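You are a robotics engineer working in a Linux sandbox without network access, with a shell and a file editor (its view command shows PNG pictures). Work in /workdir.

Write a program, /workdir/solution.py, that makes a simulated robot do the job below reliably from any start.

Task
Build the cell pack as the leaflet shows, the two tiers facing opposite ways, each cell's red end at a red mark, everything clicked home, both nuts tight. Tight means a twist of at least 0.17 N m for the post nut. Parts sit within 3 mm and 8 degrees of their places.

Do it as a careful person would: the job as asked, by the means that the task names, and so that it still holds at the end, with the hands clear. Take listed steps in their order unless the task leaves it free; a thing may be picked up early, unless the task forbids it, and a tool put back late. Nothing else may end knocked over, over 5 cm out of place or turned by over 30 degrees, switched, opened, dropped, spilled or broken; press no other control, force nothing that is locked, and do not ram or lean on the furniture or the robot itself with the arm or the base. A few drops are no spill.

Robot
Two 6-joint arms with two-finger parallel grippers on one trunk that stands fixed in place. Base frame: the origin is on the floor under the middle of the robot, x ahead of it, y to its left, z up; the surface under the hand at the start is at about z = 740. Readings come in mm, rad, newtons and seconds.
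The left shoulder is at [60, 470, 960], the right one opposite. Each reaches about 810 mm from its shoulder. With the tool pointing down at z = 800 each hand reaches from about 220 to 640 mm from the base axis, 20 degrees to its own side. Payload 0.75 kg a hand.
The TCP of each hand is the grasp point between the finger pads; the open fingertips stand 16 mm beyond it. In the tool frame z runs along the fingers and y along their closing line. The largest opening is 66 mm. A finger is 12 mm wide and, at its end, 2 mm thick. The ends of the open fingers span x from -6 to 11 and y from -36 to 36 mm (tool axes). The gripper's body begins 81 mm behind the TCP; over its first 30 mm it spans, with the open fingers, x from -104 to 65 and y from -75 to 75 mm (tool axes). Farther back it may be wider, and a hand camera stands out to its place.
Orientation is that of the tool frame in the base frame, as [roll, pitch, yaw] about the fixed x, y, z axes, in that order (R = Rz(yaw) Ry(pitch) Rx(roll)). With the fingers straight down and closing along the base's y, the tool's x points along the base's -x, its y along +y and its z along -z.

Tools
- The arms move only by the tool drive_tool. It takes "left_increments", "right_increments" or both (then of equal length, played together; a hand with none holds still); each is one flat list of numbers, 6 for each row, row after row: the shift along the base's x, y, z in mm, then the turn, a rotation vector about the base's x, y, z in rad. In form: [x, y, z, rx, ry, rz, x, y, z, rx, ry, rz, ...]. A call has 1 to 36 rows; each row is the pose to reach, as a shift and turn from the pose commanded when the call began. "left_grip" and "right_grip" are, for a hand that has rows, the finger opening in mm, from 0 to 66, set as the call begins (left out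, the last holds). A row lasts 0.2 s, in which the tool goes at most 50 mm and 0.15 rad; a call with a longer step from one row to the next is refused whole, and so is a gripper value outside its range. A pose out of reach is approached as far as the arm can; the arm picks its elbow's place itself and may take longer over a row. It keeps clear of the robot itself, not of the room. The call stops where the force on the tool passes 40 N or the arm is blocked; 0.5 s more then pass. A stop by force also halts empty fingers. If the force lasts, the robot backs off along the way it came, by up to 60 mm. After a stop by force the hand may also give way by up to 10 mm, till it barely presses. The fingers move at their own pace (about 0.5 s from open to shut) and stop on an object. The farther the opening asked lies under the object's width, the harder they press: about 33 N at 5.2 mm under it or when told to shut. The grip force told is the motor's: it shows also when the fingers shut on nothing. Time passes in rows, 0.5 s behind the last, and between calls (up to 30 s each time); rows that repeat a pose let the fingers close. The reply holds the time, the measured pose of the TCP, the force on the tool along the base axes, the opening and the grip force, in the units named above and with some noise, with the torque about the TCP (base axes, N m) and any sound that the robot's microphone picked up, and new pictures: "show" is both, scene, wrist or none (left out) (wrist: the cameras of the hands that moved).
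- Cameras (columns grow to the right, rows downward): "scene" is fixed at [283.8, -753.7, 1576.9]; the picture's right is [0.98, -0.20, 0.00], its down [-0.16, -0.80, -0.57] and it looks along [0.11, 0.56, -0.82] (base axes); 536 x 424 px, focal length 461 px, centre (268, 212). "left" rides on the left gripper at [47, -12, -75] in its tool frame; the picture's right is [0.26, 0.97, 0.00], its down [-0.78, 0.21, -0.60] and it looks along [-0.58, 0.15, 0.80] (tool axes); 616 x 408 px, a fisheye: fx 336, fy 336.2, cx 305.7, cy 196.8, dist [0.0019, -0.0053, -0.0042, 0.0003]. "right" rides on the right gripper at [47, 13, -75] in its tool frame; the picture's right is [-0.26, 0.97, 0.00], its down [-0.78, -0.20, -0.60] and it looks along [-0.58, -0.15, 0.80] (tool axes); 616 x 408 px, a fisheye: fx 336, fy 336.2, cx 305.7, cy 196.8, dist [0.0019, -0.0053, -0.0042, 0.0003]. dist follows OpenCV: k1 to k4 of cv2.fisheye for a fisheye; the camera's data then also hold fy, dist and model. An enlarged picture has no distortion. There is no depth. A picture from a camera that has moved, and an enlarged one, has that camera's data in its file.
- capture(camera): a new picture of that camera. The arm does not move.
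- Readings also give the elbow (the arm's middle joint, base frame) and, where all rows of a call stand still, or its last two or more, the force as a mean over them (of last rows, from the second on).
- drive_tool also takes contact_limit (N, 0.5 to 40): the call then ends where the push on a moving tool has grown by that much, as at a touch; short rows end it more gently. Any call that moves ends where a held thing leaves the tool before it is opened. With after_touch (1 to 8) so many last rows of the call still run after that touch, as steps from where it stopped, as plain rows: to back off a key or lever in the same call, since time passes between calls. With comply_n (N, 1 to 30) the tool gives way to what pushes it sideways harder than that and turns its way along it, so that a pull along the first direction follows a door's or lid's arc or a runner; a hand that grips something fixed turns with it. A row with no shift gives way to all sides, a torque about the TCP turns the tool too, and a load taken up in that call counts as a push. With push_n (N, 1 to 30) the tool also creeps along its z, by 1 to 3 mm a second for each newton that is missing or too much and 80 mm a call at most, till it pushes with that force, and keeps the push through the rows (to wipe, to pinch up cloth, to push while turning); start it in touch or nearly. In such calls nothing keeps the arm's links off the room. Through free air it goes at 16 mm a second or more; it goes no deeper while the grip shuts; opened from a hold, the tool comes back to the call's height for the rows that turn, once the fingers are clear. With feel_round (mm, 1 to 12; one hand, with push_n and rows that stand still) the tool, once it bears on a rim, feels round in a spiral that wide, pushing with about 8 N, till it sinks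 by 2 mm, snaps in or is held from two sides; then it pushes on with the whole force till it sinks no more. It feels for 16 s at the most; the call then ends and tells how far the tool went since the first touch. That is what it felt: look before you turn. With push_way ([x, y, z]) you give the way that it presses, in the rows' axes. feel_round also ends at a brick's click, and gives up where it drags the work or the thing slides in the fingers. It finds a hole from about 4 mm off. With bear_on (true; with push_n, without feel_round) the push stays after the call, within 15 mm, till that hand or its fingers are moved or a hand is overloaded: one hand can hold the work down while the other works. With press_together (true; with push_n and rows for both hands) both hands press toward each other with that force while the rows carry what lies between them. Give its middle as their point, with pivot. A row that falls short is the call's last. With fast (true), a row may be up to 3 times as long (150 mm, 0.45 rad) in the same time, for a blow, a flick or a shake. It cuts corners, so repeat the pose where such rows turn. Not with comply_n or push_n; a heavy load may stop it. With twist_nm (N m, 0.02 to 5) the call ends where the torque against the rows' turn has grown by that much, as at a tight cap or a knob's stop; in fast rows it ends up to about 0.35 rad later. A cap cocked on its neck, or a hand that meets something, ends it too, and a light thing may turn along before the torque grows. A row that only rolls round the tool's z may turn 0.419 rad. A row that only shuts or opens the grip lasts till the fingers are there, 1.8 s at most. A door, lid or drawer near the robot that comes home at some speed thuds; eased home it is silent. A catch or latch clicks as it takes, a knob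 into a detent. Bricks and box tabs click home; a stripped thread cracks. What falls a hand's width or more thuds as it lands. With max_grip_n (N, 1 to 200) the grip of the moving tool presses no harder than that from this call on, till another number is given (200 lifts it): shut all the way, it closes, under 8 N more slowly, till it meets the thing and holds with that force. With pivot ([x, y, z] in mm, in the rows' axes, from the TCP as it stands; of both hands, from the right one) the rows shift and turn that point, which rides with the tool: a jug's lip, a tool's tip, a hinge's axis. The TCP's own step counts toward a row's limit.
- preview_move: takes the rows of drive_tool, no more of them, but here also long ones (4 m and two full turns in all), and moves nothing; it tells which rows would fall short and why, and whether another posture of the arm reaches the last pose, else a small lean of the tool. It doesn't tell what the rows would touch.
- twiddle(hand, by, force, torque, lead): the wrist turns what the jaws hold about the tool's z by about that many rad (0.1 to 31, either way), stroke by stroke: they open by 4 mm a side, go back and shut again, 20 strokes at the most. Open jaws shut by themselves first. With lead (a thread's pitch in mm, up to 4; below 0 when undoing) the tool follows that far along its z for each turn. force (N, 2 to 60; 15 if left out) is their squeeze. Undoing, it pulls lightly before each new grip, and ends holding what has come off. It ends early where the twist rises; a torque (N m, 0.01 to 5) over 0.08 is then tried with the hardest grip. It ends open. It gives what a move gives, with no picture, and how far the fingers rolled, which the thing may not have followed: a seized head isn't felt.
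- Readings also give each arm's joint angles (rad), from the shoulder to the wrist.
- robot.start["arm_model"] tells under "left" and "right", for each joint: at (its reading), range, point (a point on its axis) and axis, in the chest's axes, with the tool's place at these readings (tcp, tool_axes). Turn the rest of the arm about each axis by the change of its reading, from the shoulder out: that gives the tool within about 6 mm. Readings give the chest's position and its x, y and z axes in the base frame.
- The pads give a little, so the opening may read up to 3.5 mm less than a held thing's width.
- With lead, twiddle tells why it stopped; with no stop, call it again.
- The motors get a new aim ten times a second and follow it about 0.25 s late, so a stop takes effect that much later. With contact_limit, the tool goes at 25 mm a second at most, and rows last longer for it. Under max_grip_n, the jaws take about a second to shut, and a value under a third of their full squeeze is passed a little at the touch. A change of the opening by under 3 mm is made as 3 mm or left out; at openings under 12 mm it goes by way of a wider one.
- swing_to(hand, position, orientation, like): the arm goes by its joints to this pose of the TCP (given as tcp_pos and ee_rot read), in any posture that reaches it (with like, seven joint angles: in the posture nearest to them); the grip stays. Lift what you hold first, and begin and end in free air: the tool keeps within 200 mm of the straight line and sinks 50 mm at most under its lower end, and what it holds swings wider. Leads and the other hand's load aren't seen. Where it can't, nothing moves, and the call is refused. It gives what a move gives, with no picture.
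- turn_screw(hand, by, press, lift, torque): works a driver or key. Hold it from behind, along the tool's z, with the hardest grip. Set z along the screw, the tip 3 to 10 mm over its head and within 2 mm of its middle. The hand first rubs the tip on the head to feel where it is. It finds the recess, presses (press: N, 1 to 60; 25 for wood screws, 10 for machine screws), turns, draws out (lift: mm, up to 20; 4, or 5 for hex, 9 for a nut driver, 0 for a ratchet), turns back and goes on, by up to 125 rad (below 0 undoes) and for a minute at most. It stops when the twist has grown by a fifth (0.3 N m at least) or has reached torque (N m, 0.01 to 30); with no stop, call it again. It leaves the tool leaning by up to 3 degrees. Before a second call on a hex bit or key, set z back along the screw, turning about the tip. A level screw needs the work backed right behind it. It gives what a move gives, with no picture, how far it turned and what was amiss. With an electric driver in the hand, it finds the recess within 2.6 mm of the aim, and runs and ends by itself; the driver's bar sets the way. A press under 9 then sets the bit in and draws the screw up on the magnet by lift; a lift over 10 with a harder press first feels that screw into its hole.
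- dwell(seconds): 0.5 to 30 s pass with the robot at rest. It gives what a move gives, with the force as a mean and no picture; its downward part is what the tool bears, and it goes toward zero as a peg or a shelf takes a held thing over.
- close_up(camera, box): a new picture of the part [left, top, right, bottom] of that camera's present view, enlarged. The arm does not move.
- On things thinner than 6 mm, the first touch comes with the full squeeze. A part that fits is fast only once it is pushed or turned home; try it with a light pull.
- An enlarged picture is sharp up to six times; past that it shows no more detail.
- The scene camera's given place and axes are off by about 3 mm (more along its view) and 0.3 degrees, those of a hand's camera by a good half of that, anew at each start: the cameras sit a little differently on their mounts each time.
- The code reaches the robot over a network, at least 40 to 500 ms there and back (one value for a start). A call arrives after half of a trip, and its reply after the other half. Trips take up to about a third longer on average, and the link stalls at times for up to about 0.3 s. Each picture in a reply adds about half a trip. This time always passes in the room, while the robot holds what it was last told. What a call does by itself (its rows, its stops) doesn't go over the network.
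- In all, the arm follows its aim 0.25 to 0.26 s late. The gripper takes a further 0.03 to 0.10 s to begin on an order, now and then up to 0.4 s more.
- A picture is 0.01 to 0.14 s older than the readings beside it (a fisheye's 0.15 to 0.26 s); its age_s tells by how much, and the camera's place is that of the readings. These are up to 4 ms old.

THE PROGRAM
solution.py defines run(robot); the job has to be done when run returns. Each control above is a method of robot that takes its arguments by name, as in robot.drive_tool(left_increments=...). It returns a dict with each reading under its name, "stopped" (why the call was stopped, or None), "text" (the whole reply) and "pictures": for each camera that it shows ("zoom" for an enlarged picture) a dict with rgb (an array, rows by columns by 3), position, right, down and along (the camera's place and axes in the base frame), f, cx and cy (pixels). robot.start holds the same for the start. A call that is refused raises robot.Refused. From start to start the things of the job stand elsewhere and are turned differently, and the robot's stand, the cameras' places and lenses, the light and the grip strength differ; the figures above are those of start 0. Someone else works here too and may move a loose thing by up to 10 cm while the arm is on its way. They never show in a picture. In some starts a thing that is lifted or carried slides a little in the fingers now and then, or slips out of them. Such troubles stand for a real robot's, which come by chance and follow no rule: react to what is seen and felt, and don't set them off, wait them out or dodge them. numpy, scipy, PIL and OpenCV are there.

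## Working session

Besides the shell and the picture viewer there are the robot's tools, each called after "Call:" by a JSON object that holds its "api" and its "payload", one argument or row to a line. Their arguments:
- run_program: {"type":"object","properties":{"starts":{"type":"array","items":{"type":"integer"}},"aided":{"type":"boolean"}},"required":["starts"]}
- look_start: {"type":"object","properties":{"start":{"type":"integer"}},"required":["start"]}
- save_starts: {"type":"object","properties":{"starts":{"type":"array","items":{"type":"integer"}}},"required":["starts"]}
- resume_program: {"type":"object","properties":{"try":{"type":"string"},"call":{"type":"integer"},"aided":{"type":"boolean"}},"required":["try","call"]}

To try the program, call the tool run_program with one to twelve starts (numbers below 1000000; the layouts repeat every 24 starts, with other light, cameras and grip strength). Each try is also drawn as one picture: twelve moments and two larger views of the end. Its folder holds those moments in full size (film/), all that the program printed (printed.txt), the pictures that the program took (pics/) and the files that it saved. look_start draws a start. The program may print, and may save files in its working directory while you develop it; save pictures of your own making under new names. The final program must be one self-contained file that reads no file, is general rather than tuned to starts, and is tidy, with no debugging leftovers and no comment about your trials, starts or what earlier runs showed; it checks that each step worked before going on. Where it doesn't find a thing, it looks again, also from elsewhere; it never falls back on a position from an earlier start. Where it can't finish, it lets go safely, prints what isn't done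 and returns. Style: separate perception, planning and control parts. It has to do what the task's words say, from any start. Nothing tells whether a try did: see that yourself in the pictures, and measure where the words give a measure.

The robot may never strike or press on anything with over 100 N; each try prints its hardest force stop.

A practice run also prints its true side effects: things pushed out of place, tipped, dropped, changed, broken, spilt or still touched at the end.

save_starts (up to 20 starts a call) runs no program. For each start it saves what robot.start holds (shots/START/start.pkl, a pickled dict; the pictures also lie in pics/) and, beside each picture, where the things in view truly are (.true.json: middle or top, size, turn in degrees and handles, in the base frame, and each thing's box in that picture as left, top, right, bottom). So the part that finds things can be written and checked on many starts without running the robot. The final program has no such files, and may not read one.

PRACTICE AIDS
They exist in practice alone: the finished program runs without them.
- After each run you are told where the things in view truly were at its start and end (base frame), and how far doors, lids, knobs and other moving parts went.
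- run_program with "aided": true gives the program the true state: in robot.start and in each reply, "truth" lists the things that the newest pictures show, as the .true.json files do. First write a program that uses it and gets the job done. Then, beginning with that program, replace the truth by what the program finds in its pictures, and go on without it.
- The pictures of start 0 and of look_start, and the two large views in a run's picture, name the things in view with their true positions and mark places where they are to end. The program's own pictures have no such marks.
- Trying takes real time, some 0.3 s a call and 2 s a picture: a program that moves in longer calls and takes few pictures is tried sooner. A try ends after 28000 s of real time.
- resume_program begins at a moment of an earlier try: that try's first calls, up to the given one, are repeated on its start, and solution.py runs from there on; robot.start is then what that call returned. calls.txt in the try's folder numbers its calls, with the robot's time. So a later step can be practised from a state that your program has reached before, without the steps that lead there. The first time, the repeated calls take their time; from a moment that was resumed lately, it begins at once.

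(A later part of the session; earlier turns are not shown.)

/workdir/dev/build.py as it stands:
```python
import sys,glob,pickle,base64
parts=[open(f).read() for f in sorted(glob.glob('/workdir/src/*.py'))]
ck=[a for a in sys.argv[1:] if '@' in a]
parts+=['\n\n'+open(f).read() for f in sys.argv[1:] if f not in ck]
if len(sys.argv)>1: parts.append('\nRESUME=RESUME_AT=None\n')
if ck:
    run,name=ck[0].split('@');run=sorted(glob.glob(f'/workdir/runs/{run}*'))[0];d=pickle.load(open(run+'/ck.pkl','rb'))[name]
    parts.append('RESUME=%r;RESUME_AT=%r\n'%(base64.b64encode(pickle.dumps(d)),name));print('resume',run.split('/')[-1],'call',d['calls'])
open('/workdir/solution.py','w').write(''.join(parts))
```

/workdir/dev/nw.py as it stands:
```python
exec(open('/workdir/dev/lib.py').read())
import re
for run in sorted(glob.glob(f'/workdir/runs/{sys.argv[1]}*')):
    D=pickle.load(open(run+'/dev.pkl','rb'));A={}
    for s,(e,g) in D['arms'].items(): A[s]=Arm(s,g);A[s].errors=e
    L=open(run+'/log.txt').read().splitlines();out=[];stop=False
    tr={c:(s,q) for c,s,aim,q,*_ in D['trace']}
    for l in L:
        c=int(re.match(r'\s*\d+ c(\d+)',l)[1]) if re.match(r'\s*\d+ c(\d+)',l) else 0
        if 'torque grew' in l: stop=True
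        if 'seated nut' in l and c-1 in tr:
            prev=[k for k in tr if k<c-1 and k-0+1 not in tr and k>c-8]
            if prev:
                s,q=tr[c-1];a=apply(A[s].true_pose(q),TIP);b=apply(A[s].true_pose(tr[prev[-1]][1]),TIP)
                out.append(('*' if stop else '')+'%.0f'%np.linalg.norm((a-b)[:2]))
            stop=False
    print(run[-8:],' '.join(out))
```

Call:
{"api": "run_program", "payload": {
  "starts": [144,145,146,147,148,149,150,151,152,153,154,155]
}}

```text
start 144: the program ran to its end; ended at 2342 s after 1257 calls; force stops 2, the hardest at 40 N; side effects: none; picture: runs/062_start144/film.png
truly, at the start (base frame, mm): pack base middle [520.0, -122.0, 782.0], turned -91.0 degrees; upper cell holder middle [527.0, 148.0, 761.0], turned 89.0 degrees; fuse deck middle [519.0, -392.0, 767.0], turned -91.0 degrees; lithium cell middle [333.0, 23.0, 759.0], turned 10.0 degrees; lithium cell middle [442.0, 91.0, 759.0], turned 15.0 degrees; lithium cell middle [377.0, 131.0, 759.0], turned 89.0 degrees; lithium cell middle [266.0, 127.0, 749.0], turned 0.0 degrees; lithium cell middle [334.0, 272.0, 759.0], turned 149.0 degrees; lithium cell middle [427.0, 278.0, 759.0], turned -144.0 degrees; lithium cell middle [308.0, -295.0, 759.0], turned -87.0 degrees; lithium cell middle [370.0, -332.0, 759.0], turned -91.0 degrees; lithium cell middle [255.0, -393.0, 749.0], turned 32.0 degrees; lithium cell middle [369.0, -408.0, 759.0], turned -91.0 degrees; lithium cell middle [441.0, -463.0, 759.0], turned 166.0 degrees; lithium cell middle [291.0, -506.0, 749.0], turned 177.0 degrees; post nut middle [401.0, -210.0, 758.0], turned 174.0 degrees
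truly, at the end (base frame, mm): pack base middle [482.0, 0.0, 782.0], turned -91.0 degrees; upper cell holder middle [484.0, 1.0, 791.0], turned 89.0 degrees; fuse deck middle [485.0, 0.0, 812.0], turned -91.0 degrees; post nut middle [486.0, 99.0, 816.0], turned 177.0 degrees; post nut middle [483.0, -99.0, 816.0], turned -44.0 degrees; yellow blade fuse middle [485.0, 19.0, 827.0], turned 90.0 degrees; green blade fuse middle [484.0, -20.0, 827.0], turned 89.0 degrees; fuse hood middle [485.0, 0.0, 828.0], turned 89.0 degrees; arming link middle [456.0, -56.0, 825.0], turned 89.0 degrees; purple t-shirt middle [604.0, -691.0, 786.0], its own corners (two of the hem, then the upper outer ends) [[702.0, -734.0, 742.0], [670.0, -715.0, 741.0], [700.0, -652.0, 771.0], [700.0, -665.0, 744.0]], the middle of its top edge [545.0, -670.0, 819.0], 12% lying open
built

start 145: the program ran to its end; ended at 2116 s after 1280 calls; force stops 0; side effects: none; picture: runs/062_start145/film.png
truly, at the start (base frame, mm): pack base middle [527.0, 53.0, 782.0], turned -89.0 degrees; upper cell holder middle [525.0, 323.0, 761.0], turned 91.0 degrees; fuse deck middle [534.0, -217.0, 767.0], turned -89.0 degrees; lithium cell middle [346.0, 184.0, 759.0], turned -116.0 degrees; lithium cell middle [287.0, 288.0, 749.0], turned 152.0 degrees; lithium cell middle [445.0, 235.0, 759.0], turned 7.0 degrees; lithium cell middle [443.0, 354.0, 759.0], turned -7.0 degrees; lithium cell middle [374.0, 378.0, 759.0], turned 91.0 degrees; lithium cell middle [373.0, 416.0, 759.0], turned 91.0 degrees; lithium cell middle [383.0, -124.0, 759.0], turned 91.0 degrees; lithium cell middle [274.0, -161.0, 749.0], turned -44.0 degrees; lithium cell middle [384.0, -200.0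, 759.0], turned -89.0 degrees; lithium cell middle [307.0, -259.0, 755.0], turned 86.0 degrees; lithium cell middle [455.0, -225.0, 759.0], turned -13.0 degrees; lithium cell middle [381.0, -437.0, 749.0], turned -120.0 degrees; post nut middle [306.0, 33.0, 751.0], turned 90.0 degrees
truly, at the end (base frame, mm): pack base middle [455.0, 34.0, 782.0], turned -87.0 degrees; upper cell holder middle [457.0, 34.0, 791.0], turned 93.0 degrees; fuse deck middle [458.0, 34.0, 812.0], turned -87.0 degrees; post nut middle [452.0, 133.0, 816.0], turned -115.0 degrees; post nut middle [463.0, -64.0, 816.0], turned -122.0 degrees; yellow blade fuse middle [457.0, 53.0, 827.0], turned 92.0 degrees; green blade fuse middle [459.0, 15.0, 827.0], turned 93.0 degrees; fuse hood middle [458.0, 34.0, 828.0], turned -87.0 degrees; arming link middle [433.0, -23.0, 825.0], turned 93.0 degrees; purple t-shirt middle [604.0, -541.0, 786.0], its own corners (two of the hem, then the upper outer ends) [[702.0, -583.0, 742.0], [670.0, -565.0, 741.0], [701.0, -501.0, 771.0], [700.0, -515.0, 744.0]], the middle of its top edge [545.0, -519.0, 819.0], 12% lying open
Trouble: the nut slipped out of the fingers.
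built

start 146: the program ran to its end; ended at 1942 s after 1215 calls; force stops 0; side effects: none; picture: runs/062_start146/film.png
truly, at the start (base frame, mm): pack base middle [526.0, -103.0, 782.0], turned -89.0 degrees; upper cell holder middle [523.0, 167.0, 761.0], turned 91.0 degrees; fuse deck middle [534.0, -373.0, 767.0], turned -89.0 degrees; lithium cell middle [425.0, 45.0, 759.0], turned -16.0 degrees; lithium cell middle [281.0, 53.0, 749.0], turned -7.0 degrees; lithium cell middle [256.0, 145.0, 749.0], turned 170.0 degrees; lithium cell middle [373.0, 184.0, 759.0], turned -89.0 degrees; lithium cell middle [372.0, 222.0, 759.0], turned 91.0 degrees; lithium cell middle [328.0, 279.0, 759.0], turned 144.0 degrees; lithium cell middle [382.0, -280.0, 759.0], turned 91.0 degrees; lithium cell middle [270.0, -315.0, 749.0], turned -165.0 degrees; lithium cell middle [389.0, -318.0, 759.0], turned -89.0 degrees; lithium cell middle [291.0, -352.0, 749.0], turned -55.0 degrees; lithium cell middle [385.0, -432.0, 759.0], turned 91.0 degrees; lithium cell middle [363.0, -500.0, 759.0], turned -77.0 degrees; post nut middle [420.0, -180.0, 758.0], turned -148.0 degrees
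truly, at the end (base frame, mm): pack base middle [458.0, 5.0, 782.0], turned -89.0 degrees; upper cell holder middle [460.0, 5.0, 791.0], turned 91.0 degrees; fuse deck middle [460.0, 4.0, 812.0], turned -89.0 degrees; post nut middle [459.0, 104.0, 816.0], turned -82.0 degrees; post nut middle [463.0, -94.0, 816.0], turned -19.0 degrees; yellow blade fuse middle [460.0, 23.0, 827.0], turned 91.0 degrees; green blade fuse middle [460.0, -15.0, 827.0], turned 91.0 degrees; fuse hood middle [460.0, 4.0, 828.0], turned -89.0 degrees; arming link middle [433.0, -52.0, 825.0], turned 91.0 degrees; purple t-shirt middle [604.0, -691.0, 786.0], its own corners (two of the hem, then the upper outer ends) [[702.0, -733.0, 742.0], [670.0, -715.0, 741.0], [701.0, -651.0, 771.0], [700.0, -665.0, 744.0]], the middle of its top edge [546.0, -669.0, 819.0], 12% lying open
Trouble: the cell slipped out of the fingers.
built

start 147: the program ran to its end; ended at 2328 s after 1195 calls; force stops 0; side effects: none; picture: runs/062_start147/film.png
truly, at the start (base frame, mm): pack base middle [524.0, 44.0, 782.0], turned -90.0 degrees; upper cell holder middle [525.0, 314.0, 761.0], turned 90.0 degrees; fuse deck middle [529.0, -226.0, 767.0], turned -90.0 degrees; lithium cell middle [376.0, 218.0, 759.0], turned -90.0 degrees; lithium cell middle [303.0, 294.0, 749.0], turned -2.0 degrees; lithium cell middle [371.0, 271.0, 759.0], turned 177.0 degrees; lithium cell middle [375.0, 332.0, 759.0], turned -90.0 degrees; lithium cell middle [320.0, 408.0, 759.0], turned 4.0 degrees; lithium cell middle [375.0, 408.0, 759.0], turned 90.0 degrees; lithium cell middle [364.0, -83.0, 759.0], turned -31.0 degrees; lithium cell middle [444.0, -189.0, 759.0], turned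 -6.0 degrees; lithium cell middle [304.0, -185.0, 749.0], turned -8.0 degrees; lithium cell middle [380.0, -246.0, 759.0], turned -90.0 degrees; lithium cell middle [380.0, -284.0, 759.0], turned 90.0 degrees; lithium cell middle [372.0, -349.0, 759.0], turned 71.0 degrees; post nut middle [281.0, 43.0, 748.0], turned -90.0 degrees
truly, at the end (base frame, mm): pack base middle [462.0, 16.0, 782.0], turned -91.0 degrees; upper cell holder middle [464.0, 15.0, 791.0], turned 89.0 degrees; fuse deck middle [464.0, 15.0, 812.0], turned -91.0 degrees; post nut middle [466.0, 115.0, 816.0], turned 134.0 degrees; post nut middle [464.0, -83.0, 816.0], turned -161.0 degrees; yellow blade fuse middle [464.0, 34.0, 827.0], turned 89.0 degrees; green blade fuse middle [464.0, -4.0, 827.0], turned 89.0 degrees; fuse hood middle [464.0, 15.0, 828.0], turned -91.0 degrees; arming link middle [436.0, -41.0, 825.0], turned 89.0 degrees; purple t-shirt middle [604.0, -541.0, 786.0], its own corners (two of the hem, then the upper outer ends) [[702.0, -584.0, 742.0], [670.0, -565.0, 741.0], [700.0, -502.0, 771.0], [700.0, -515.0, 744.0]], the middle of its top edge [545.0, -520.0, 819.0], 12% lying open
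built

start 148: the program ran to its end; ended at 2584 s after 1307 calls; force stops 0; side effects: none; picture: runs/062_start148/film.png
truly, at the start (base frame, mm): pack base middle [527.0, -54.0, 782.0], turned -91.0 degrees; upper cell holder middle [534.0, 216.0, 761.0], turned 89.0 degrees; fuse deck middle [526.0, -324.0, 767.0], turned -91.0 degrees; lithium cell middle [279.0, 171.0, 749.0], turned -160.0 degrees; lithium cell middle [304.0, 97.0, 755.0], turned -84.0 degrees; lithium cell middle [384.0, 199.0, 759.0], turned 89.0 degrees; lithium cell middle [384.0, 237.0, 759.0], turned -91.0 degrees; lithium cell middle [304.0, 312.0, 755.0], turned 87.0 degrees; lithium cell middle [393.0, 347.0, 759.0], turned -168.0 degrees; lithium cell middle [377.0, -227.0, 759.0], turned 89.0 degrees; lithium cell middle [376.0, -265.0, 759.0], turned -91.0 degrees; lithium cell middle [376.0, -303.0, 759.0], turned -91.0 degrees; lithium cell middle [282.0, -310.0, 749.0], turned 162.0 degrees; lithium cell middle [375.0, -379.0, 759.0], turned 89.0 degrees; lithium cell middle [308.0, -443.0, 758.0], turned -86.0 degrees; post nut middle [337.0, -116.0, 758.0], turned 18.0 degrees
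truly, at the end (base frame, mm): pack base middle [427.0, -46.0, 782.0], turned -91.0 degrees; upper cell holder middle [430.0, -46.0, 791.0], turned 89.0 degrees; fuse deck middle [430.0, -46.0, 812.0], turned -91.0 degrees; lithium cell middle [431.0, 28.0, 792.0], turned 90.0 degrees; lithium cell middle [432.0, 28.0, 769.0], turned -91.0 degrees; post nut middle [433.0, 53.0, 816.0], turned -82.0 degrees; post nut middle [428.0, -145.0, 816.0], turned 38.0 degrees; yellow blade fuse middle [431.0, -27.0, 827.0], turned 88.0 degrees; green blade fuse middle [430.0, -65.0, 827.0], turned 88.0 degrees; fuse hood middle [430.0, -46.0, 828.0], turned 89.0 degrees; arming link middle [401.0, -102.0, 825.0], turned 89.0 degrees; purple t-shirt middle [604.0, -641.0, 786.0], its own corners (two of the hem, then the upper outer ends) [[702.0, -684.0, 742.0], [670.0, -665.0, 741.0], [700.0, -602.0, 771.0], [700.0, -615.0, 744.0]], the middle of its top edge [545.0, -620.0, 819.0], 12% lying open
Trouble: the cell slipped out of the fingers.
Trouble: the cell slipped out of the fingers.
Trouble: the fuse deck slipped out of the fingers.
built

start 149: the program ran to its end; ended at 1983 s after 1195 calls; force stops 0; side effects: none; picture: runs/062_start149/film.png
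truly, at the start (base frame, mm): pack base middle [528.0, -57.0, 782.0], turned -89.0 degrees; upper cell holder middle [526.0, 213.0, 761.0], turned 91.0 degrees; fuse deck middle [536.0, -327.0, 767.0], turned -89.0 degrees; lithium cell middle [378.0, 115.0, 759.0], turned -89.0 degrees; lithium cell middle [452.0, 124.0, 759.0], turned 172.0 degrees; lithium cell middle [377.0, 191.0, 759.0], turned 91.0 degrees; lithium cell middle [376.0, 229.0, 759.0], turned -89.0 degrees; lithium cell middle [389.0, 398.0, 749.0], turned 90.0 degrees; lithium cell middle [375.0, 305.0, 759.0], turned 91.0 degrees; lithium cell middle [325.0, -215.0, 759.0], turned -123.0 degrees; lithium cell middle [385.0, -273.0, 759.0], turned -89.0 degrees; lithium cell middle [309.0, -331.0, 755.0], turned -119.0 degrees; lithium cell middle [261.0, -362.0, 749.0], turned -35.0 degrees; lithium cell middle [387.0, -387.0, 759.0], turned 91.0 degrees; lithium cell middle [459.0, -416.0, 759.0], turned 157.0 degrees; post nut middle [352.0, -112.0, 758.0], turned -77.0 degrees
truly, at the end (base frame, mm): pack base middle [453.0, -30.0, 782.0], turned -90.0 degrees; upper cell holder middle [456.0, -30.0, 791.0], turned 90.0 degrees; fuse deck middle [456.0, -31.0, 812.0], turned -90.0 degrees; lithium cell middle [457.0, -104.0, 769.0], turned -90.0 degrees; post nut middle [456.0, 69.0, 816.0], turned -155.0 degrees; post nut middle [457.0, -129.0, 816.0], turned 57.0 degrees; yellow blade fuse middle [456.0, -12.0, 827.0], turned 91.0 degrees; green blade fuse middle [456.0, -50.0, 827.0], turned 91.0 degrees; fuse hood middle [456.0, -31.0, 828.0], turned -90.0 degrees; arming link middle [428.0, -87.0, 825.0], turned 90.0 degrees; purple t-shirt middle [604.0, -641.0, 786.0],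 its own corners (two of the hem, then the upper outer ends) [[702.0, -684.0, 742.0], [670.0, -665.0, 741.0], [700.0, -602.0, 771.0], [700.0, -615.0, 744.0]], the middle of its top edge [545.0, -620.0, 819.0], 12% lying open
built

start 150: the program ran to its end; ended at 2422 s after 1345 calls; force stops 0; side effects: none; picture: runs/062_start150/film.png
truly, at the start (base frame, mm): pack base middle [571.0, 54.0, 782.0], turned -91.0 degrees; upper cell holder middle [576.0, 323.0, 761.0], turned 89.0 degrees; fuse deck middle [571.0, -216.0, 767.0], turned -91.0 degrees; lithium cell middle [345.0, 181.0, 749.0], turned -15.0 degrees; lithium cell middle [426.0, 268.0, 759.0], turned -91.0 degrees; lithium cell middle [354.0, 299.0, 749.0], turned 0.0 degrees; lithium cell middle [427.0, 344.0, 759.0], turned -91.0 degrees; lithium cell middle [500.0, 374.0, 759.0], turned -171.0 degrees; lithium cell middle [382.0, 430.0, 759.0], turned 18.0 degrees; lithium cell middle [303.0, -45.0, 749.0], turned -42.0 degrees; lithium cell middle [421.0, -158.0, 759.0], turned -91.0 degrees; lithium cell middle [336.0, -168.0, 749.0], turned 172.0 degrees; lithium cell middle [338.0, -287.0, 749.0], turned -22.0 degrees; lithium cell middle [420.0, -272.0, 759.0], turned 89.0 degrees; lithium cell middle [420.0, -310.0, 759.0], turned -91.0 degrees; post nut middle [333.0, 29.0, 748.0], turned 104.0 degrees
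truly, at the end (base frame, mm): pack base middle [465.0, 8.0, 782.0], turned -92.0 degrees; upper cell holder middle [467.0, 7.0, 791.0], turned 88.0 degrees; fuse deck middle [467.0, 7.0, 812.0], turned -92.0 degrees; lithium cell middle [465.0, -66.0, 769.0], turned -92.0 degrees; post nut middle [472.0, 107.0, 816.0], turned 168.0 degrees; post nut middle [464.0, -91.0, 816.0], turned -78.0 degrees; yellow blade fuse middle [468.0, 26.0, 827.0], turned 88.0 degrees; green blade fuse middle [466.0, -12.0, 827.0], turned 88.0 degrees; fuse hood middle [467.0, 7.0, 828.0], turned 88.0 degrees; arming link middle [437.0, -48.0, 825.0], turned 87.0 degrees; purple t-shirt middle [654.0, -541.0, 786.0], its own corners (two of the hem, then the upper outer ends) [[752.0, -584.0, 742.0], [720.0, -565.0, 741.0], [750.0, -502.0, 771.0], [750.0, -515.0, 744.0]], the middle of its top edge [595.0, -520.0, 819.0], 12% lying open
built

start 151: the program ran to its end; ended at 2458 s after 1295 calls; force stops 1, the hardest at 40 N; side effects: none; picture: runs/062_start151/film.png
truly, at the start (base frame, mm): pack base middle [562.0, -100.0, 782.0], turned -90.0 degrees; upper cell holder middle [565.0, 170.0, 761.0], turned 90.0 degrees; fuse deck middle [565.0, -370.0, 767.0], turned -90.0 degrees; lithium cell middle [335.0, 58.0, 755.0], turned 102.0 degrees; lithium cell middle [433.0, 134.0, 760.0], turned 69.0 degrees; lithium cell middle [334.0, 143.0, 755.0], turned 95.0 degrees; lithium cell middle [415.0, 189.0, 759.0], turned -90.0 degrees; lithium cell middle [415.0, 227.0, 759.0], turned 90.0 degrees; lithium cell middle [452.0, 292.0, 759.0], turned -171.0 degrees; lithium cell middle [415.0, -275.0, 759.0], turned 90.0 degrees; lithium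 cell middle [415.0, -313.0, 759.0], turned -90.0 degrees; lithium cell middle [333.0, -309.0, 755.0], turned 74.0 degrees; lithium cell middle [330.0, -397.0, 749.0], turned 176.0 degrees; lithium cell middle [425.0, -435.0, 759.0], turned 173.0 degrees; lithium cell middle [405.0, -590.0, 749.0], turned -116.0 degrees; post nut middle [449.0, -120.0, 758.0], turned 130.0 degrees
truly, at the end (base frame, mm): pack base middle [495.0, 9.0, 782.0], turned -91.0 degrees; upper cell holder middle [497.0, 8.0, 791.0], turned 89.0 degrees; fuse deck middle [497.0, 8.0, 812.0], turned -91.0 degrees; post nut middle [499.0, 108.0, 816.0], turned 66.0 degrees; post nut middle [497.0, -90.0, 816.0], turned -160.0 degrees; yellow blade fuse middle [497.0, 27.0, 827.0], turned 90.0 degrees; green blade fuse middle [497.0, -11.0, 827.0], turned 90.0 degrees; fuse hood middle [497.0, 8.0, 828.0], turned -91.0 degrees; arming link middle [468.0, -48.0, 825.0], turned 89.0 degrees; purple t-shirt middle [654.0, -691.0, 786.0], its own corners (two of the hem, then the upper outer ends) [[752.0, -734.0, 742.0], [720.0, -715.0, 741.0], [750.0, -652.0, 771.0], [750.0, -665.0, 744.0]], the middle of its top edge [595.0, -670.0, 819.0], 12% lying open
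built

start 152: the program ran to its end; ended at 1972 s after 1208 calls; force stops 0; side effects: none; picture: runs/062_start152/film.png
truly, at the start (base frame, mm): pack base middle [531.0, -44.0, 782.0], turned -90.0 degrees; upper cell holder middle [534.0, 226.0, 761.0], turned 90.0 degrees; fuse deck middle [534.0, -314.0, 767.0], turned -90.0 degrees; lithium cell middle [384.0, 131.0, 759.0], turned -90.0 degrees; lithium cell middle [359.0, 169.0, 759.0], turned -93.0 degrees; lithium cell middle [384.0, 207.0, 759.0], turned 90.0 degrees; lithium cell middle [454.0, 287.0, 759.0], turned -3.0 degrees; lithium cell middle [384.0, 283.0, 759.0], turned 90.0 degrees; lithium cell middle [289.0, 337.0, 749.0], turned 135.0 degrees; lithium cell middle [384.0, -219.0, 759.0], turned 90.0 degrees; lithium cell middle [384.0, -257.0, 759.0], turned -90.0 degrees; lithium cell middle [296.0, -322.0, 754.0], turned 118.0 degrees; lithium cell middle [384.0, -333.0, 759.0], turned -90.0 degrees; lithium cell middle [460.0, -368.0, 759.0], turned -11.0 degrees; lithium cell middle [401.0, -437.0, 759.0], turned 40.0 degrees; post nut middle [400.0, -71.0, 758.0], turned 27.0 degrees
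truly, at the end (base frame, mm): pack base middle [490.0, 2.0, 782.0], turned -92.0 degrees; upper cell holder middle [492.0, 2.0, 791.0], turned 88.0 degrees; fuse deck middle [492.0, 1.0, 812.0], turned -92.0 degrees; lithium cell middle [490.0, -72.0, 769.0], turned -92.0 degrees; post nut middle [496.0, 101.0, 816.0], turned 167.0 degrees; post nut middle [489.0, -97.0, 816.0], turned -163.0 degrees; yellow blade fuse middle [492.0, 20.0, 827.0], turned 88.0 degrees; green blade fuse middle [491.0, -19.0, 827.0], turned 88.0 degrees; fuse hood middle [492.0, 1.0, 828.0], turned -92.0 degrees; arming link middle [462.0, -54.0, 825.0], turned 87.0 degrees; purple t-shirt middle [604.0, -641.0, 786.0], its own corners (two of the hem, then the upper outer ends) [[702.0, -683.0, 742.0], [670.0, -665.0, 741.0], [701.0, -601.0, 771.0], [700.0, -615.0, 744.0]], the middle of its top edge [545.0, -619.0, 819.0], 12% lying open
built

start 153: the program ran to its end; ended at 2011 s after 1254 calls; force stops 1, the hardest at 40 N; side effects: none; picture: runs/062_start153/film.png
truly, at the start (base frame, mm): pack base middle [528.0, -42.0, 782.0], turned -89.0 degrees; upper cell holder middle [526.0, 228.0, 761.0], turned 91.0 degrees; fuse deck middle [535.0, -312.0, 767.0], turned -89.0 degrees; lithium cell middle [381.0, 95.0, 759.0], turned -132.0 degrees; lithium cell middle [377.0, 169.0, 759.0], turned -89.0 degrees; lithium cell middle [262.0, 222.0, 749.0], turned 132.0 degrees; lithium cell middle [316.0, 274.0, 759.0], turned -57.0 degrees; lithium cell middle [319.0, 414.0, 749.0], turned -89.0 degrees; lithium cell middle [408.0, 303.0, 759.0], turned 91.0 degrees; lithium cell middle [384.0, -219.0, 759.0], turned 91.0 degrees; lithium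 cell middle [384.0, -257.0, 759.0], turned -89.0 degrees; lithium cell middle [385.0, -295.0, 759.0], turned -89.0 degrees; lithium cell middle [385.0, -333.0, 759.0], turned -89.0 degrees; lithium cell middle [386.0, -371.0, 759.0], turned 91.0 degrees; lithium cell middle [448.0, -440.0, 759.0], turned 162.0 degrees; post nut middle [409.0, -63.0, 758.0], turned -30.0 degrees
truly, at the end (base frame, mm): pack base middle [484.0, 8.0, 782.0], turned -88.0 degrees; upper cell holder middle [486.0, 9.0, 791.0], turned 92.0 degrees; fuse deck middle [487.0, 9.0, 812.0], turned -88.0 degrees; post nut middle [484.0, 107.0, 816.0], turned 108.0 degrees; post nut middle [491.0, -91.0, 816.0], turned 57.0 degrees; yellow blade fuse middle [486.0, 28.0, 827.0], turned 92.0 degrees; green blade fuse middle [488.0, -10.0, 827.0], turned 92.0 degrees; fuse hood middle [487.0, 9.0, 828.0], turned -88.0 degrees; arming link middle [461.0, -48.0, 825.0], turned 92.0 degrees; purple t-shirt middle [604.0, -641.0, 786.0], its own corners (two of the hem, then the upper outer ends) [[702.0, -684.0, 742.0], [670.0, -665.0, 741.0], [700.0, -602.0, 771.0], [700.0, -615.0, 744.0]], the middle of its top edge [545.0, -620.0, 819.0], 12% lying open
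built

start 154: the program ran to its end; ended at 2272 s after 1340 calls; force stops 0; side effects: none; picture: runs/062_start154/film.png
truly, at the start (base frame, mm): pack base middle [562.0, 50.0, 782.0], turned -90.0 degrees; upper cell holder middle [565.0, 320.0, 761.0], turned 90.0 degrees; fuse deck middle [565.0, -220.0, 767.0], turned -90.0 degrees; lithium cell middle [367.0, 181.0, 759.0], turned 174.0 degrees; lithium cell middle [424.0, 232.0, 759.0], turned -8.0 degrees; lithium cell middle [332.0, 264.0, 749.0], turned 12.0 degrees; lithium cell middle [492.0, 306.0, 759.0], turned -7.0 degrees; lithium cell middle [415.0, 377.0, 759.0], turned 90.0 degrees; lithium cell middle [467.0, 506.0, 749.0], turned -95.0 degrees; lithium cell middle [415.0, -125.0, 759.0], turned 90.0 degrees; lithium cell middle [318.0, -191.0, 749.0], turned 179.0 degrees; lithium cell middle [415.0, -201.0, 759.0], turned -90.0 degrees; lithium cell middle [415.0, -239.0, 759.0], turned -90.0 degrees; lithium cell middle [485.0, -356.0, 758.0], turned 173.0 degrees; lithium cell middle [415.0, -315.0, 759.0], turned -90.0 degrees; post nut middle [374.0, -16.0, 758.0], turned -21.0 degrees
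truly, at the end (base frame, mm): pack base middle [458.0, 24.0, 782.0], turned -89.0 degrees; upper cell holder middle [460.0, 23.0, 791.0], turned 91.0 degrees; fuse deck middle [460.0, 23.0, 812.0], turned -89.0 degrees; post nut middle [460.0, 123.0, 816.0], turned -37.0 degrees; post nut middle [463.0, -75.0, 816.0], turned -166.0 degrees; yellow blade fuse middle [460.0, 42.0, 827.0], turned 91.0 degrees; green blade fuse middle [461.0, 4.0, 827.0], turned 91.0 degrees; fuse hood middle [460.0, 23.0, 828.0], turned 91.0 degrees; arming link middle [433.0, -33.0, 825.0], turned 91.0 degrees; purple t-shirt middle [654.0, -541.0, 786.0], its own corners (two of the hem, then the upper outer ends) [[752.0, -584.0, 742.0], [720.0, -565.0, 741.0], [750.0, -502.0, 771.0], [750.0, -515.0, 744.0]], the middle of its top edge [595.0, -520.0, 819.0], 12% lying open
Trouble: the cell slipped out of the fingers.
built

start 155: the program ran to its end; ended at 2597 s after 1333 calls; force stops 1, the hardest at 40 N; side effects: none; picture: runs/062_start155/film.png
truly, at the start (base frame, mm): pack base middle [565.0, -76.0, 782.0], turned -90.0 degrees; upper cell holder middle [569.0, 194.0, 761.0], turned 90.0 degrees; fuse deck middle [567.0, -346.0, 767.0], turned -90.0 degrees; lithium cell middle [452.0, 16.0, 759.0], turned -100.0 degrees; lithium cell middle [421.0, 103.0, 759.0], turned -179.0 degrees; lithium cell middle [468.0, 87.0, 759.0], turned -75.0 degrees; lithium cell middle [429.0, 187.0, 761.0], turned -61.0 degrees; lithium cell middle [420.0, 252.0, 759.0], turned 90.0 degrees; lithium cell middle [420.0, 290.0, 759.0], turned 90.0 degrees; lithium cell middle [418.0, -250.0, 759.0], turned 90.0 degrees; lithium cell middle [303.0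, -360.0, 749.0], turned -137.0 degrees; lithium cell middle [417.0, -326.0, 759.0], turned -90.0 degrees; lithium cell middle [417.0, -364.0, 759.0], turned -90.0 degrees; lithium cell middle [417.0, -402.0, 759.0], turned 90.0 degrees; lithium cell middle [417.0, -440.0, 759.0], turned -90.0 degrees; post nut middle [338.0, -80.0, 748.0], turned -153.0 degrees
truly, at the end (base frame, mm): pack base middle [497.0, 7.0, 782.0], turned -91.0 degrees; upper cell holder middle [499.0, 6.0, 791.0], turned 89.0 degrees; fuse deck middle [500.0, 6.0, 812.0], turned -91.0 degrees; post nut middle [503.0, 106.0, 816.0], turned 76.0 degrees; post nut middle [498.0, -92.0, 816.0], turned 88.0 degrees; yellow blade fuse middle [501.0, 25.0, 827.0], turned 89.0 degrees; green blade fuse middle [500.0, -13.0, 828.0], turned 89.0 degrees; fuse hood middle [500.0, 6.0, 828.0], turned -91.0 degrees; arming link middle [471.0, -49.0, 825.0], turned 89.0 degrees; purple t-shirt middle [654.0, -691.0, 786.0], its own corners (two of the hem, then the upper outer ends) [[752.0, -733.0, 742.0], [720.0, -715.0, 741.0], [751.0, -651.0, 771.0], [750.0, -665.0, 744.0]], the middle of its top edge [596.0, -669.0, 819.0], 12% lying open
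Trouble: the cell slipped out of the fingers.
Trouble: the cover does not sit in its place.
built
```

```bash
cd /workdir; cat dev/sum.py | head -30; python3 dev/sum.py 062 | cut -c1-260; python3 dev/nw.py 062
```

```text
# usage: sum.py RUN... : troubles of each run in brief
import sys,glob,re
for a in sys.argv[1:]:
  for r in sorted(glob.glob(f'/workdir/runs/{a}*')):
    try: L=open(r+'/log.txt').read().split('\n')
    except OSError: continue
    print('==',r.split('/')[-1],L[-2][:40]);at='';seen={}
    for l in L:
        if 'checkpoint' in l: at=l.split('checkpoint ')[1]
        if re.search('FAILED|!!|!feel|thud|Error|STOPPED(?!.*(torque grew|it sank))',l): 
            k=at+re.sub('[-\\d. ]','',l)[:24];seen[k]=seen.get(k,0)+1
            if seen[k]<3 and 'survey 0 220' not in l: print('  [%s]'%at,re.sub(' +',' ',l[6:]).replace('STOPPED drive_tool stopped in','STOP').replace('the force on the tool passed its limit at','')[:70]+'+'*(seen[k]>1))
== 062_start144  2342 c1257 == checkpoint away
  [looked] c205 STOP row 10 (right hand):  40 N (the readings are from after th
  [looked] c209 STOP row 3 (right hand):  40 N (the readings are from after the+
== 062_start145  2116 c1280 == checkpoint away
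  [fuse deck] c735 STOP row 6 (left hand): the held thing left the tool; the command
  [fuse deck] c735 FAILED the nut slipped out of the fingers
  [fuse deck] c741 !! look_for nut(392 65 830 y142 e47)
== 062_start146  1942 c1215 == checkpoint away
  [lower cell 1] c367 STOP row 4 (right hand): the held thing left the tool; the comman
  [lower cell 1] c367 FAILED the cell slipped out of the fingers
  [lower cell 1] c375 !! look_for cell(391 -434 779 y-179 e95)
  [yellow fuse] c1107 !feel [ 1.36 0.34 -2.91 0.99 -1.34 -0.45]
== 062_start147  2328 c1195 == checkpoint away
  [green fuse] c1125 !feel [-0.13 -0.43 -1.76 -0.64 -0.6 0.11]
== 062_start148  2584 c1307 == checkpoint away
  [lower cell 6] c256 STOP row 4 (left hand): the held thing left the tool; the command
  [lower cell 6] c256 FAILED the cell slipped out of the fingers
  [lower cell 6] c264 !! look_for cell(311 310 775 y169 e98)
  [lower cell 6] c285 STOP row 4 (left hand): the held thing left the tool; the command+
  [lower cell 6] c285 FAILED the cell slipped out of the fingers+
  [lower cell 6] c293 !! look_for cell(310 310 777 y168 e83)+
  [upper cell 4] c722 STOP row 4 (right hand): the held thing left the tool; the comman
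  [upper cell 4] c722 FAILED the fuse deck slipped out of the fingers
  [upper cell 4] c728 !! look_for fuse(520 -328 780 y-2 e0)
  [upper cell 4] c728 !! relocate fuse(520 -328 780 y-2 e0)
  [yellow fuse] c1134 !feel [ 0.04 -0.44 -5.83 -1.93 -2.35 0.94]
== 062_start149  1983 c1195 == checkpoint away
  [right nut] c1022 !feel [-0.48 0.03 -4.18 1.91 -2.44 -0.93]
== 062_start150  2422 c1345 == checkpoint away
  [yellow fuse] c1053 !! survey 0 380
  [green fuse] c1260 !feel [ -3.33 -2.1 -20.31 1.18 0.23 0.59]
== 062_start151  2458 c1295 == checkpoint away
  [fuse deck] c798 STOP row 2 (left hand):  40 N (the readings are from after the 
  [fuse deck] c804 enter left nut [0. 0.] [9.42] aside 2.0 !!
  [right nut] c1102 !feel [ 1.12 -0.62 -3.13 -0.64 -1.07 0.49]
== 062_start152  1972 c1208 == checkpoint away
  [yellow fuse] c1060 !feel [ 0.17 0.59 -3.64 0.8 -1.71 -0.64]
== 062_start153  2011 c1254 == checkpoint away
  [upper cell 3] c673 !! clarify cell(389 90 759 y138 e54)
  [upper cell 3] c673 !! look_for cell(389 90 759 y138 e54)
  [green fuse] c1191 !feel [ -4.17 1.52 -10.89 -1.74 -1.77 0.26]
  [green fuse] c1205 STOP row 5 (left hand):  40 N (the readings are from after the 
== 062_start154  2272 c1340 == checkpoint away
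  [upper cell 3] c626 !! survey 0 380
  [upper cell 3] c714 STOP row 5 (right hand): the held thing left the tool; the comman
  [upper cell 3] c714 FAILED the cell slipped out of the fingers
  [upper cell 3] c722 !! look_for cell(486 -323 804 y-81 e70)
  [yellow fuse] c1178 !feel [ 0.78 -0.16 -1.63 -0.35 -1.63 0.73]
  [cover] c1275 !! survey 0 380
== 062_start155  2596 c1333 == checkpoint away
  [upper cell 1] c597 STOP row 4 (right hand): the held thing left the tool; the comman
  [upper cell 1] c597 FAILED the cell slipped out of the fingers
  [upper cell 1] c605 !! look_for cell(410 -368 781 y-0 e72)
  [green fuse] c1195 !feel [ 0.81 1.12 -9.91 0.81 -0.95 0.86]
  [green fuse] c1197 enter cover [0. 0.] [12.01 13.08] aside 6.4 !!
  [green fuse] c1233 STOP row 5 (right hand):  40 N (the readings are from after the
  [green fuse] c1241 FAILED the cover does not sit in its place
start144 5 *2 5 6 6 5 6 *7 1 7 6 6 7 6 *6
start145 5 5 6 6 6 6 *1 1 7 7 7 7 7 *5
start146 5 6 6 6 6 6 *1 4 6 7 7 7 7 *5
start147 5 6 6 6 6 6 *3 0 7 7 7 7 7 *6
start148 5 5 6 6 6 6 *3 4 7 7 7 7 6 *6
start149 5 5 6 6 6 5 *1 5 7 7 7 7 7 *5
start150 0 5 6 6 6 6 *2 3 7 7 8 6 8 *6
start151 5 5 5 6 7 4 *0 1 7 6 7 7 5 *5
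start152 6 6 6 6 6 7 *1 0 7 6 7 8 7 *6
start153 5 5 5 6 6 6 *2 0 8 7 7 7 8 *7
start154 5 6 6 6 6 6 *1 0 7 7 7 7 7 *5
start155 5 6 6 5 6 6 *3 0 *0 7 7 7 6 7 *0
```

```bash
cd /workdir; n=$(grep -n "checkpoint yellow fuse" runs/062_start155/log.txt | cut -d: -f1); sed -n "$n,\$p" runs/062_start155/log.txt | cut -c1-150 | grep -v "sink\|align\|let go\|pack True\|measure" | head -70
```

```text
 2194 c1109 == checkpoint yellow fuse
 2194 c1109 approach l gree(364 136 753 y180 e47) cost 4.35 tilts 46 45 w 28.80 40.80 to green fuse
 2208 c1115   seen [ 1.22 -1.12  3.32  0.95 -0.13 -0.15] ok
 2219 c1121   grasp miss [-0.57 -0.74  1.29 -0.5  -0.25 -0.64] gap 27.80 33.20
 2231 c1127   held 0.99 76 [-0.05  0.2  -0.03  0.13 -0.05  0.01]
 2238 c1131   held 0.99 74 [-0.01  0.04  0.01 -0.12 -0.01 -0.07]
 2241 c1133   unsteady 2
 2259 c1144   press 3 [-0.55  0.04  1.88] from [-0.67  0.22  3.06] tilt44 [ 3. -5.  7.]
 2262 c1147   held 0.99 71 [ 0.37 -0.03  0.09 -0.02  1.66 -0.02]
 2262 c1147   enter green fuse [0. 0.] [8.4  8.34] aside 0.9 
 2270 c1151   text ['heard: snap']
 2272 c1152   press 21 [-1.45  0.03  0.68] from [ 0.64 -0.64  8.37] tilt43 [ 4. -1. 21.]
 2273 c1153   released gree(502 -15 833 y88 e34) in pack [ -1.37 -18.93  72.17  -0.47   0.38   0.09] gap 40.60
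 2276 c1155 == checkpoint green fuse
 2276 c1155 approach r cove(389 -168 771 y90 e0) cost 1.49 tilts 15 15 w 20.00 32.00 to cover
 2290 c1161   seen [-0.19 -0.43  0.35 -0.34 -0.9  -0.12] ok
 2297 c1164   grasp miss [-0.9   1.17 -1.4   0.25  0.11 -0.02] gap 19.80 12.80
 2306 c1170   held 0.64 31 [-0.06 -0.05 -0.03 -0.04  0.26 -0.13]
 2312 c1174   held 0.77 38 [-0.04 -0.02 -0.03  0.04 -0.08 -0.1 ]
 2315 c1176   unsteady 2
 2341 c1193   press 3 [ 4.51  1.85 12.63] from [2.78 0.86 5.89] tilt15 [12.  9. 13.]
 2359 c1194   text ['the right tool went since the first touch: [0.8, -0.8, -3.3]']
 2360 c1195   !feel [ 0.81  1.12 -9.91  0.81 -0.95  0.86]
 2361 c1197   held 0.89 41 [ 0.03 -0.36 -0.1  -0.72 -0.85  0.14]
 2361 c1197   enter cover [0. 0.] [12.01 13.08] aside 6.4 !!
 2366 c1201   held 0.92 44 [-0.06  0.06  0.01  0.11 -0.18  0.09]
 2372 c1205   held 0.74 37 [ 0.01  0.07  0.02  0.26  0.18 -0.23]
 2387 c1214   press 3 [ -0.9   -2.63 -10.72] from [-0.03 -0.14  1.95] tilt16 [13. 11.  6.]
 2390 c1217   held 0.88 55 [ 0.01 -0.    0.02  0.41  3.84 -1.34]
 2390 c1217   enter cover [ 0.  -1.2] [-3.26  1.37] aside 3.3 
 2392 c1218   released cove(504 0 826 y90 e0) in pack [-0.07 -3.03 56.67  3.49  0.24  1.45] gap 32.00
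 2418 c1233 STOPPED drive_tool stopped in row 5 (right hand): the force on the tool passed its limit at 40 N (the readings are from after the
 2420 c1234   press 21 [-0.36  2.56 12.95] from [0.83 1.41 8.16] tilt22 [-14. -13.  -3.]
 2431 c1241   seated cover 0.90 180 [-0.09 -0.72  6.66  9.32  0.26  0.13]
 2431 c1241 FAILED the cover does not sit in its place
 2442 c1247 approach r cove(503 1 836 y88 e0) cost 1.47 tilts 24 15 w 20.00 32.00 to cover
 2450 c1251   seen [ 1.79 -0.61  0.27 -0.53 -1.14 -0.03] ok
 2459 c1255   grasp miss [-0.54  0.49 -0.76  0.08  0.3   0.43] gap 19.80 15.90
 2468 c1262   held 0.66 32 [ 0.06  0.13  0.05  0.25 -0.51  0.08]
 2475 c1267   held 0.71 35 [-0.01 -0.01  0.   -0.01 -0.01 -0.01]
 2489 c1275   press 3 [-0.24 -1.5  -5.24] from [1.63 0.53 6.94] tilt16 [9. 7. 4.]
 2492 c1278   held 0.84 36 [ 0.04 -0.31 -0.1  -0.42  0.45 -0.46]
 2492 c1278   enter cover [0. 0.] [2.4  3.24] aside 0.8 
 2494 c1279   released cove(504 4 830 y89 e0) in pack [ 0.44 -0.47 60.42  0.64 -0.67  0.25] gap 32.00
 2516 c1291   text ['heard: snap']
 2517 c1292   press 21 [-0.32 -1.02  1.14] from [1.27 0.21 2.07] tilt22 [14. 15. 22.]
 2520 c1294 == checkpoint cover
 2520 c1294 approach r plug(497 -400 755 y-100 e30) cost 2.65 tilts 46 45 w 16.80 28.80 to plug
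 2529 c1298   seen [-0.17  0.51  0.01  0.8   0.39  0.01] ok
 2538 c1302   grasp miss [ 0.58 -0.21 -0.35  0.01  0.26  0.28] gap 15.70 33.20
 2553 c1309   held 0.91 81 [ 0.49 -0.13  0.33  0.07  0.46  0.23]
 2559 c1313   held 0.99 97 [-0.13 -0.08  0.24  0.07 -0.17  0.03]
 2572 c1321   held 1.00 77 [ 0.    0.03 -0.01 -0.07  0.01 -0.06]
 2572 c1321   enter plug [0. 0.] [0.8  0.75] aside 0.2 
 2579 c1324   text ['heard: snap']
 2580 c1325   press 16 [ 0.02  0.15 -0.37] from [0.02 0.21 0.78] tilt45 [ 9. 10. 19.]
 2582 c1326   released plug(474 -51 829 y89 e28) in pack [-27.97 -55.89  68.23   0.28   0.08   0.2 ] gap 28.80
 2585 c1328 == checkpoint plug
 2596 c1333 == checkpoint away
```

```bash
cd /workdir && diff -r src /tmp/src_062 && python3 dev/build.py && python3 dev/mock.py | tail -5; wc solution.py; grep -n "open(\|import " solution.py
```

```text
Trouble: the fuse deck is not to be seen.
Trouble: the fuse deck is not to be seen.
Trouble: the fuse deck is not to be seen.
Not done: lower cell 6, lower cell 5, lower cell 1, lower cell 2, lower cell 3, lower cell 4, upper holder, upper cell 6, upper cell 5, upper cell 1, upper cell 2, upper cell 3, upper cell 4, fuse deck, left nut, right nut, yellow fuse, green fuse, cover, plug
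mock ok 53 95.30000000000001
  2819  17959 150154 solution.py
10:from functools import lru_cache
11:from itertools import product
13:import cv2
14:import numpy as np
15:from scipy.spatial import ConvexHull
16:from scipy.spatial.transform import Rotation
```

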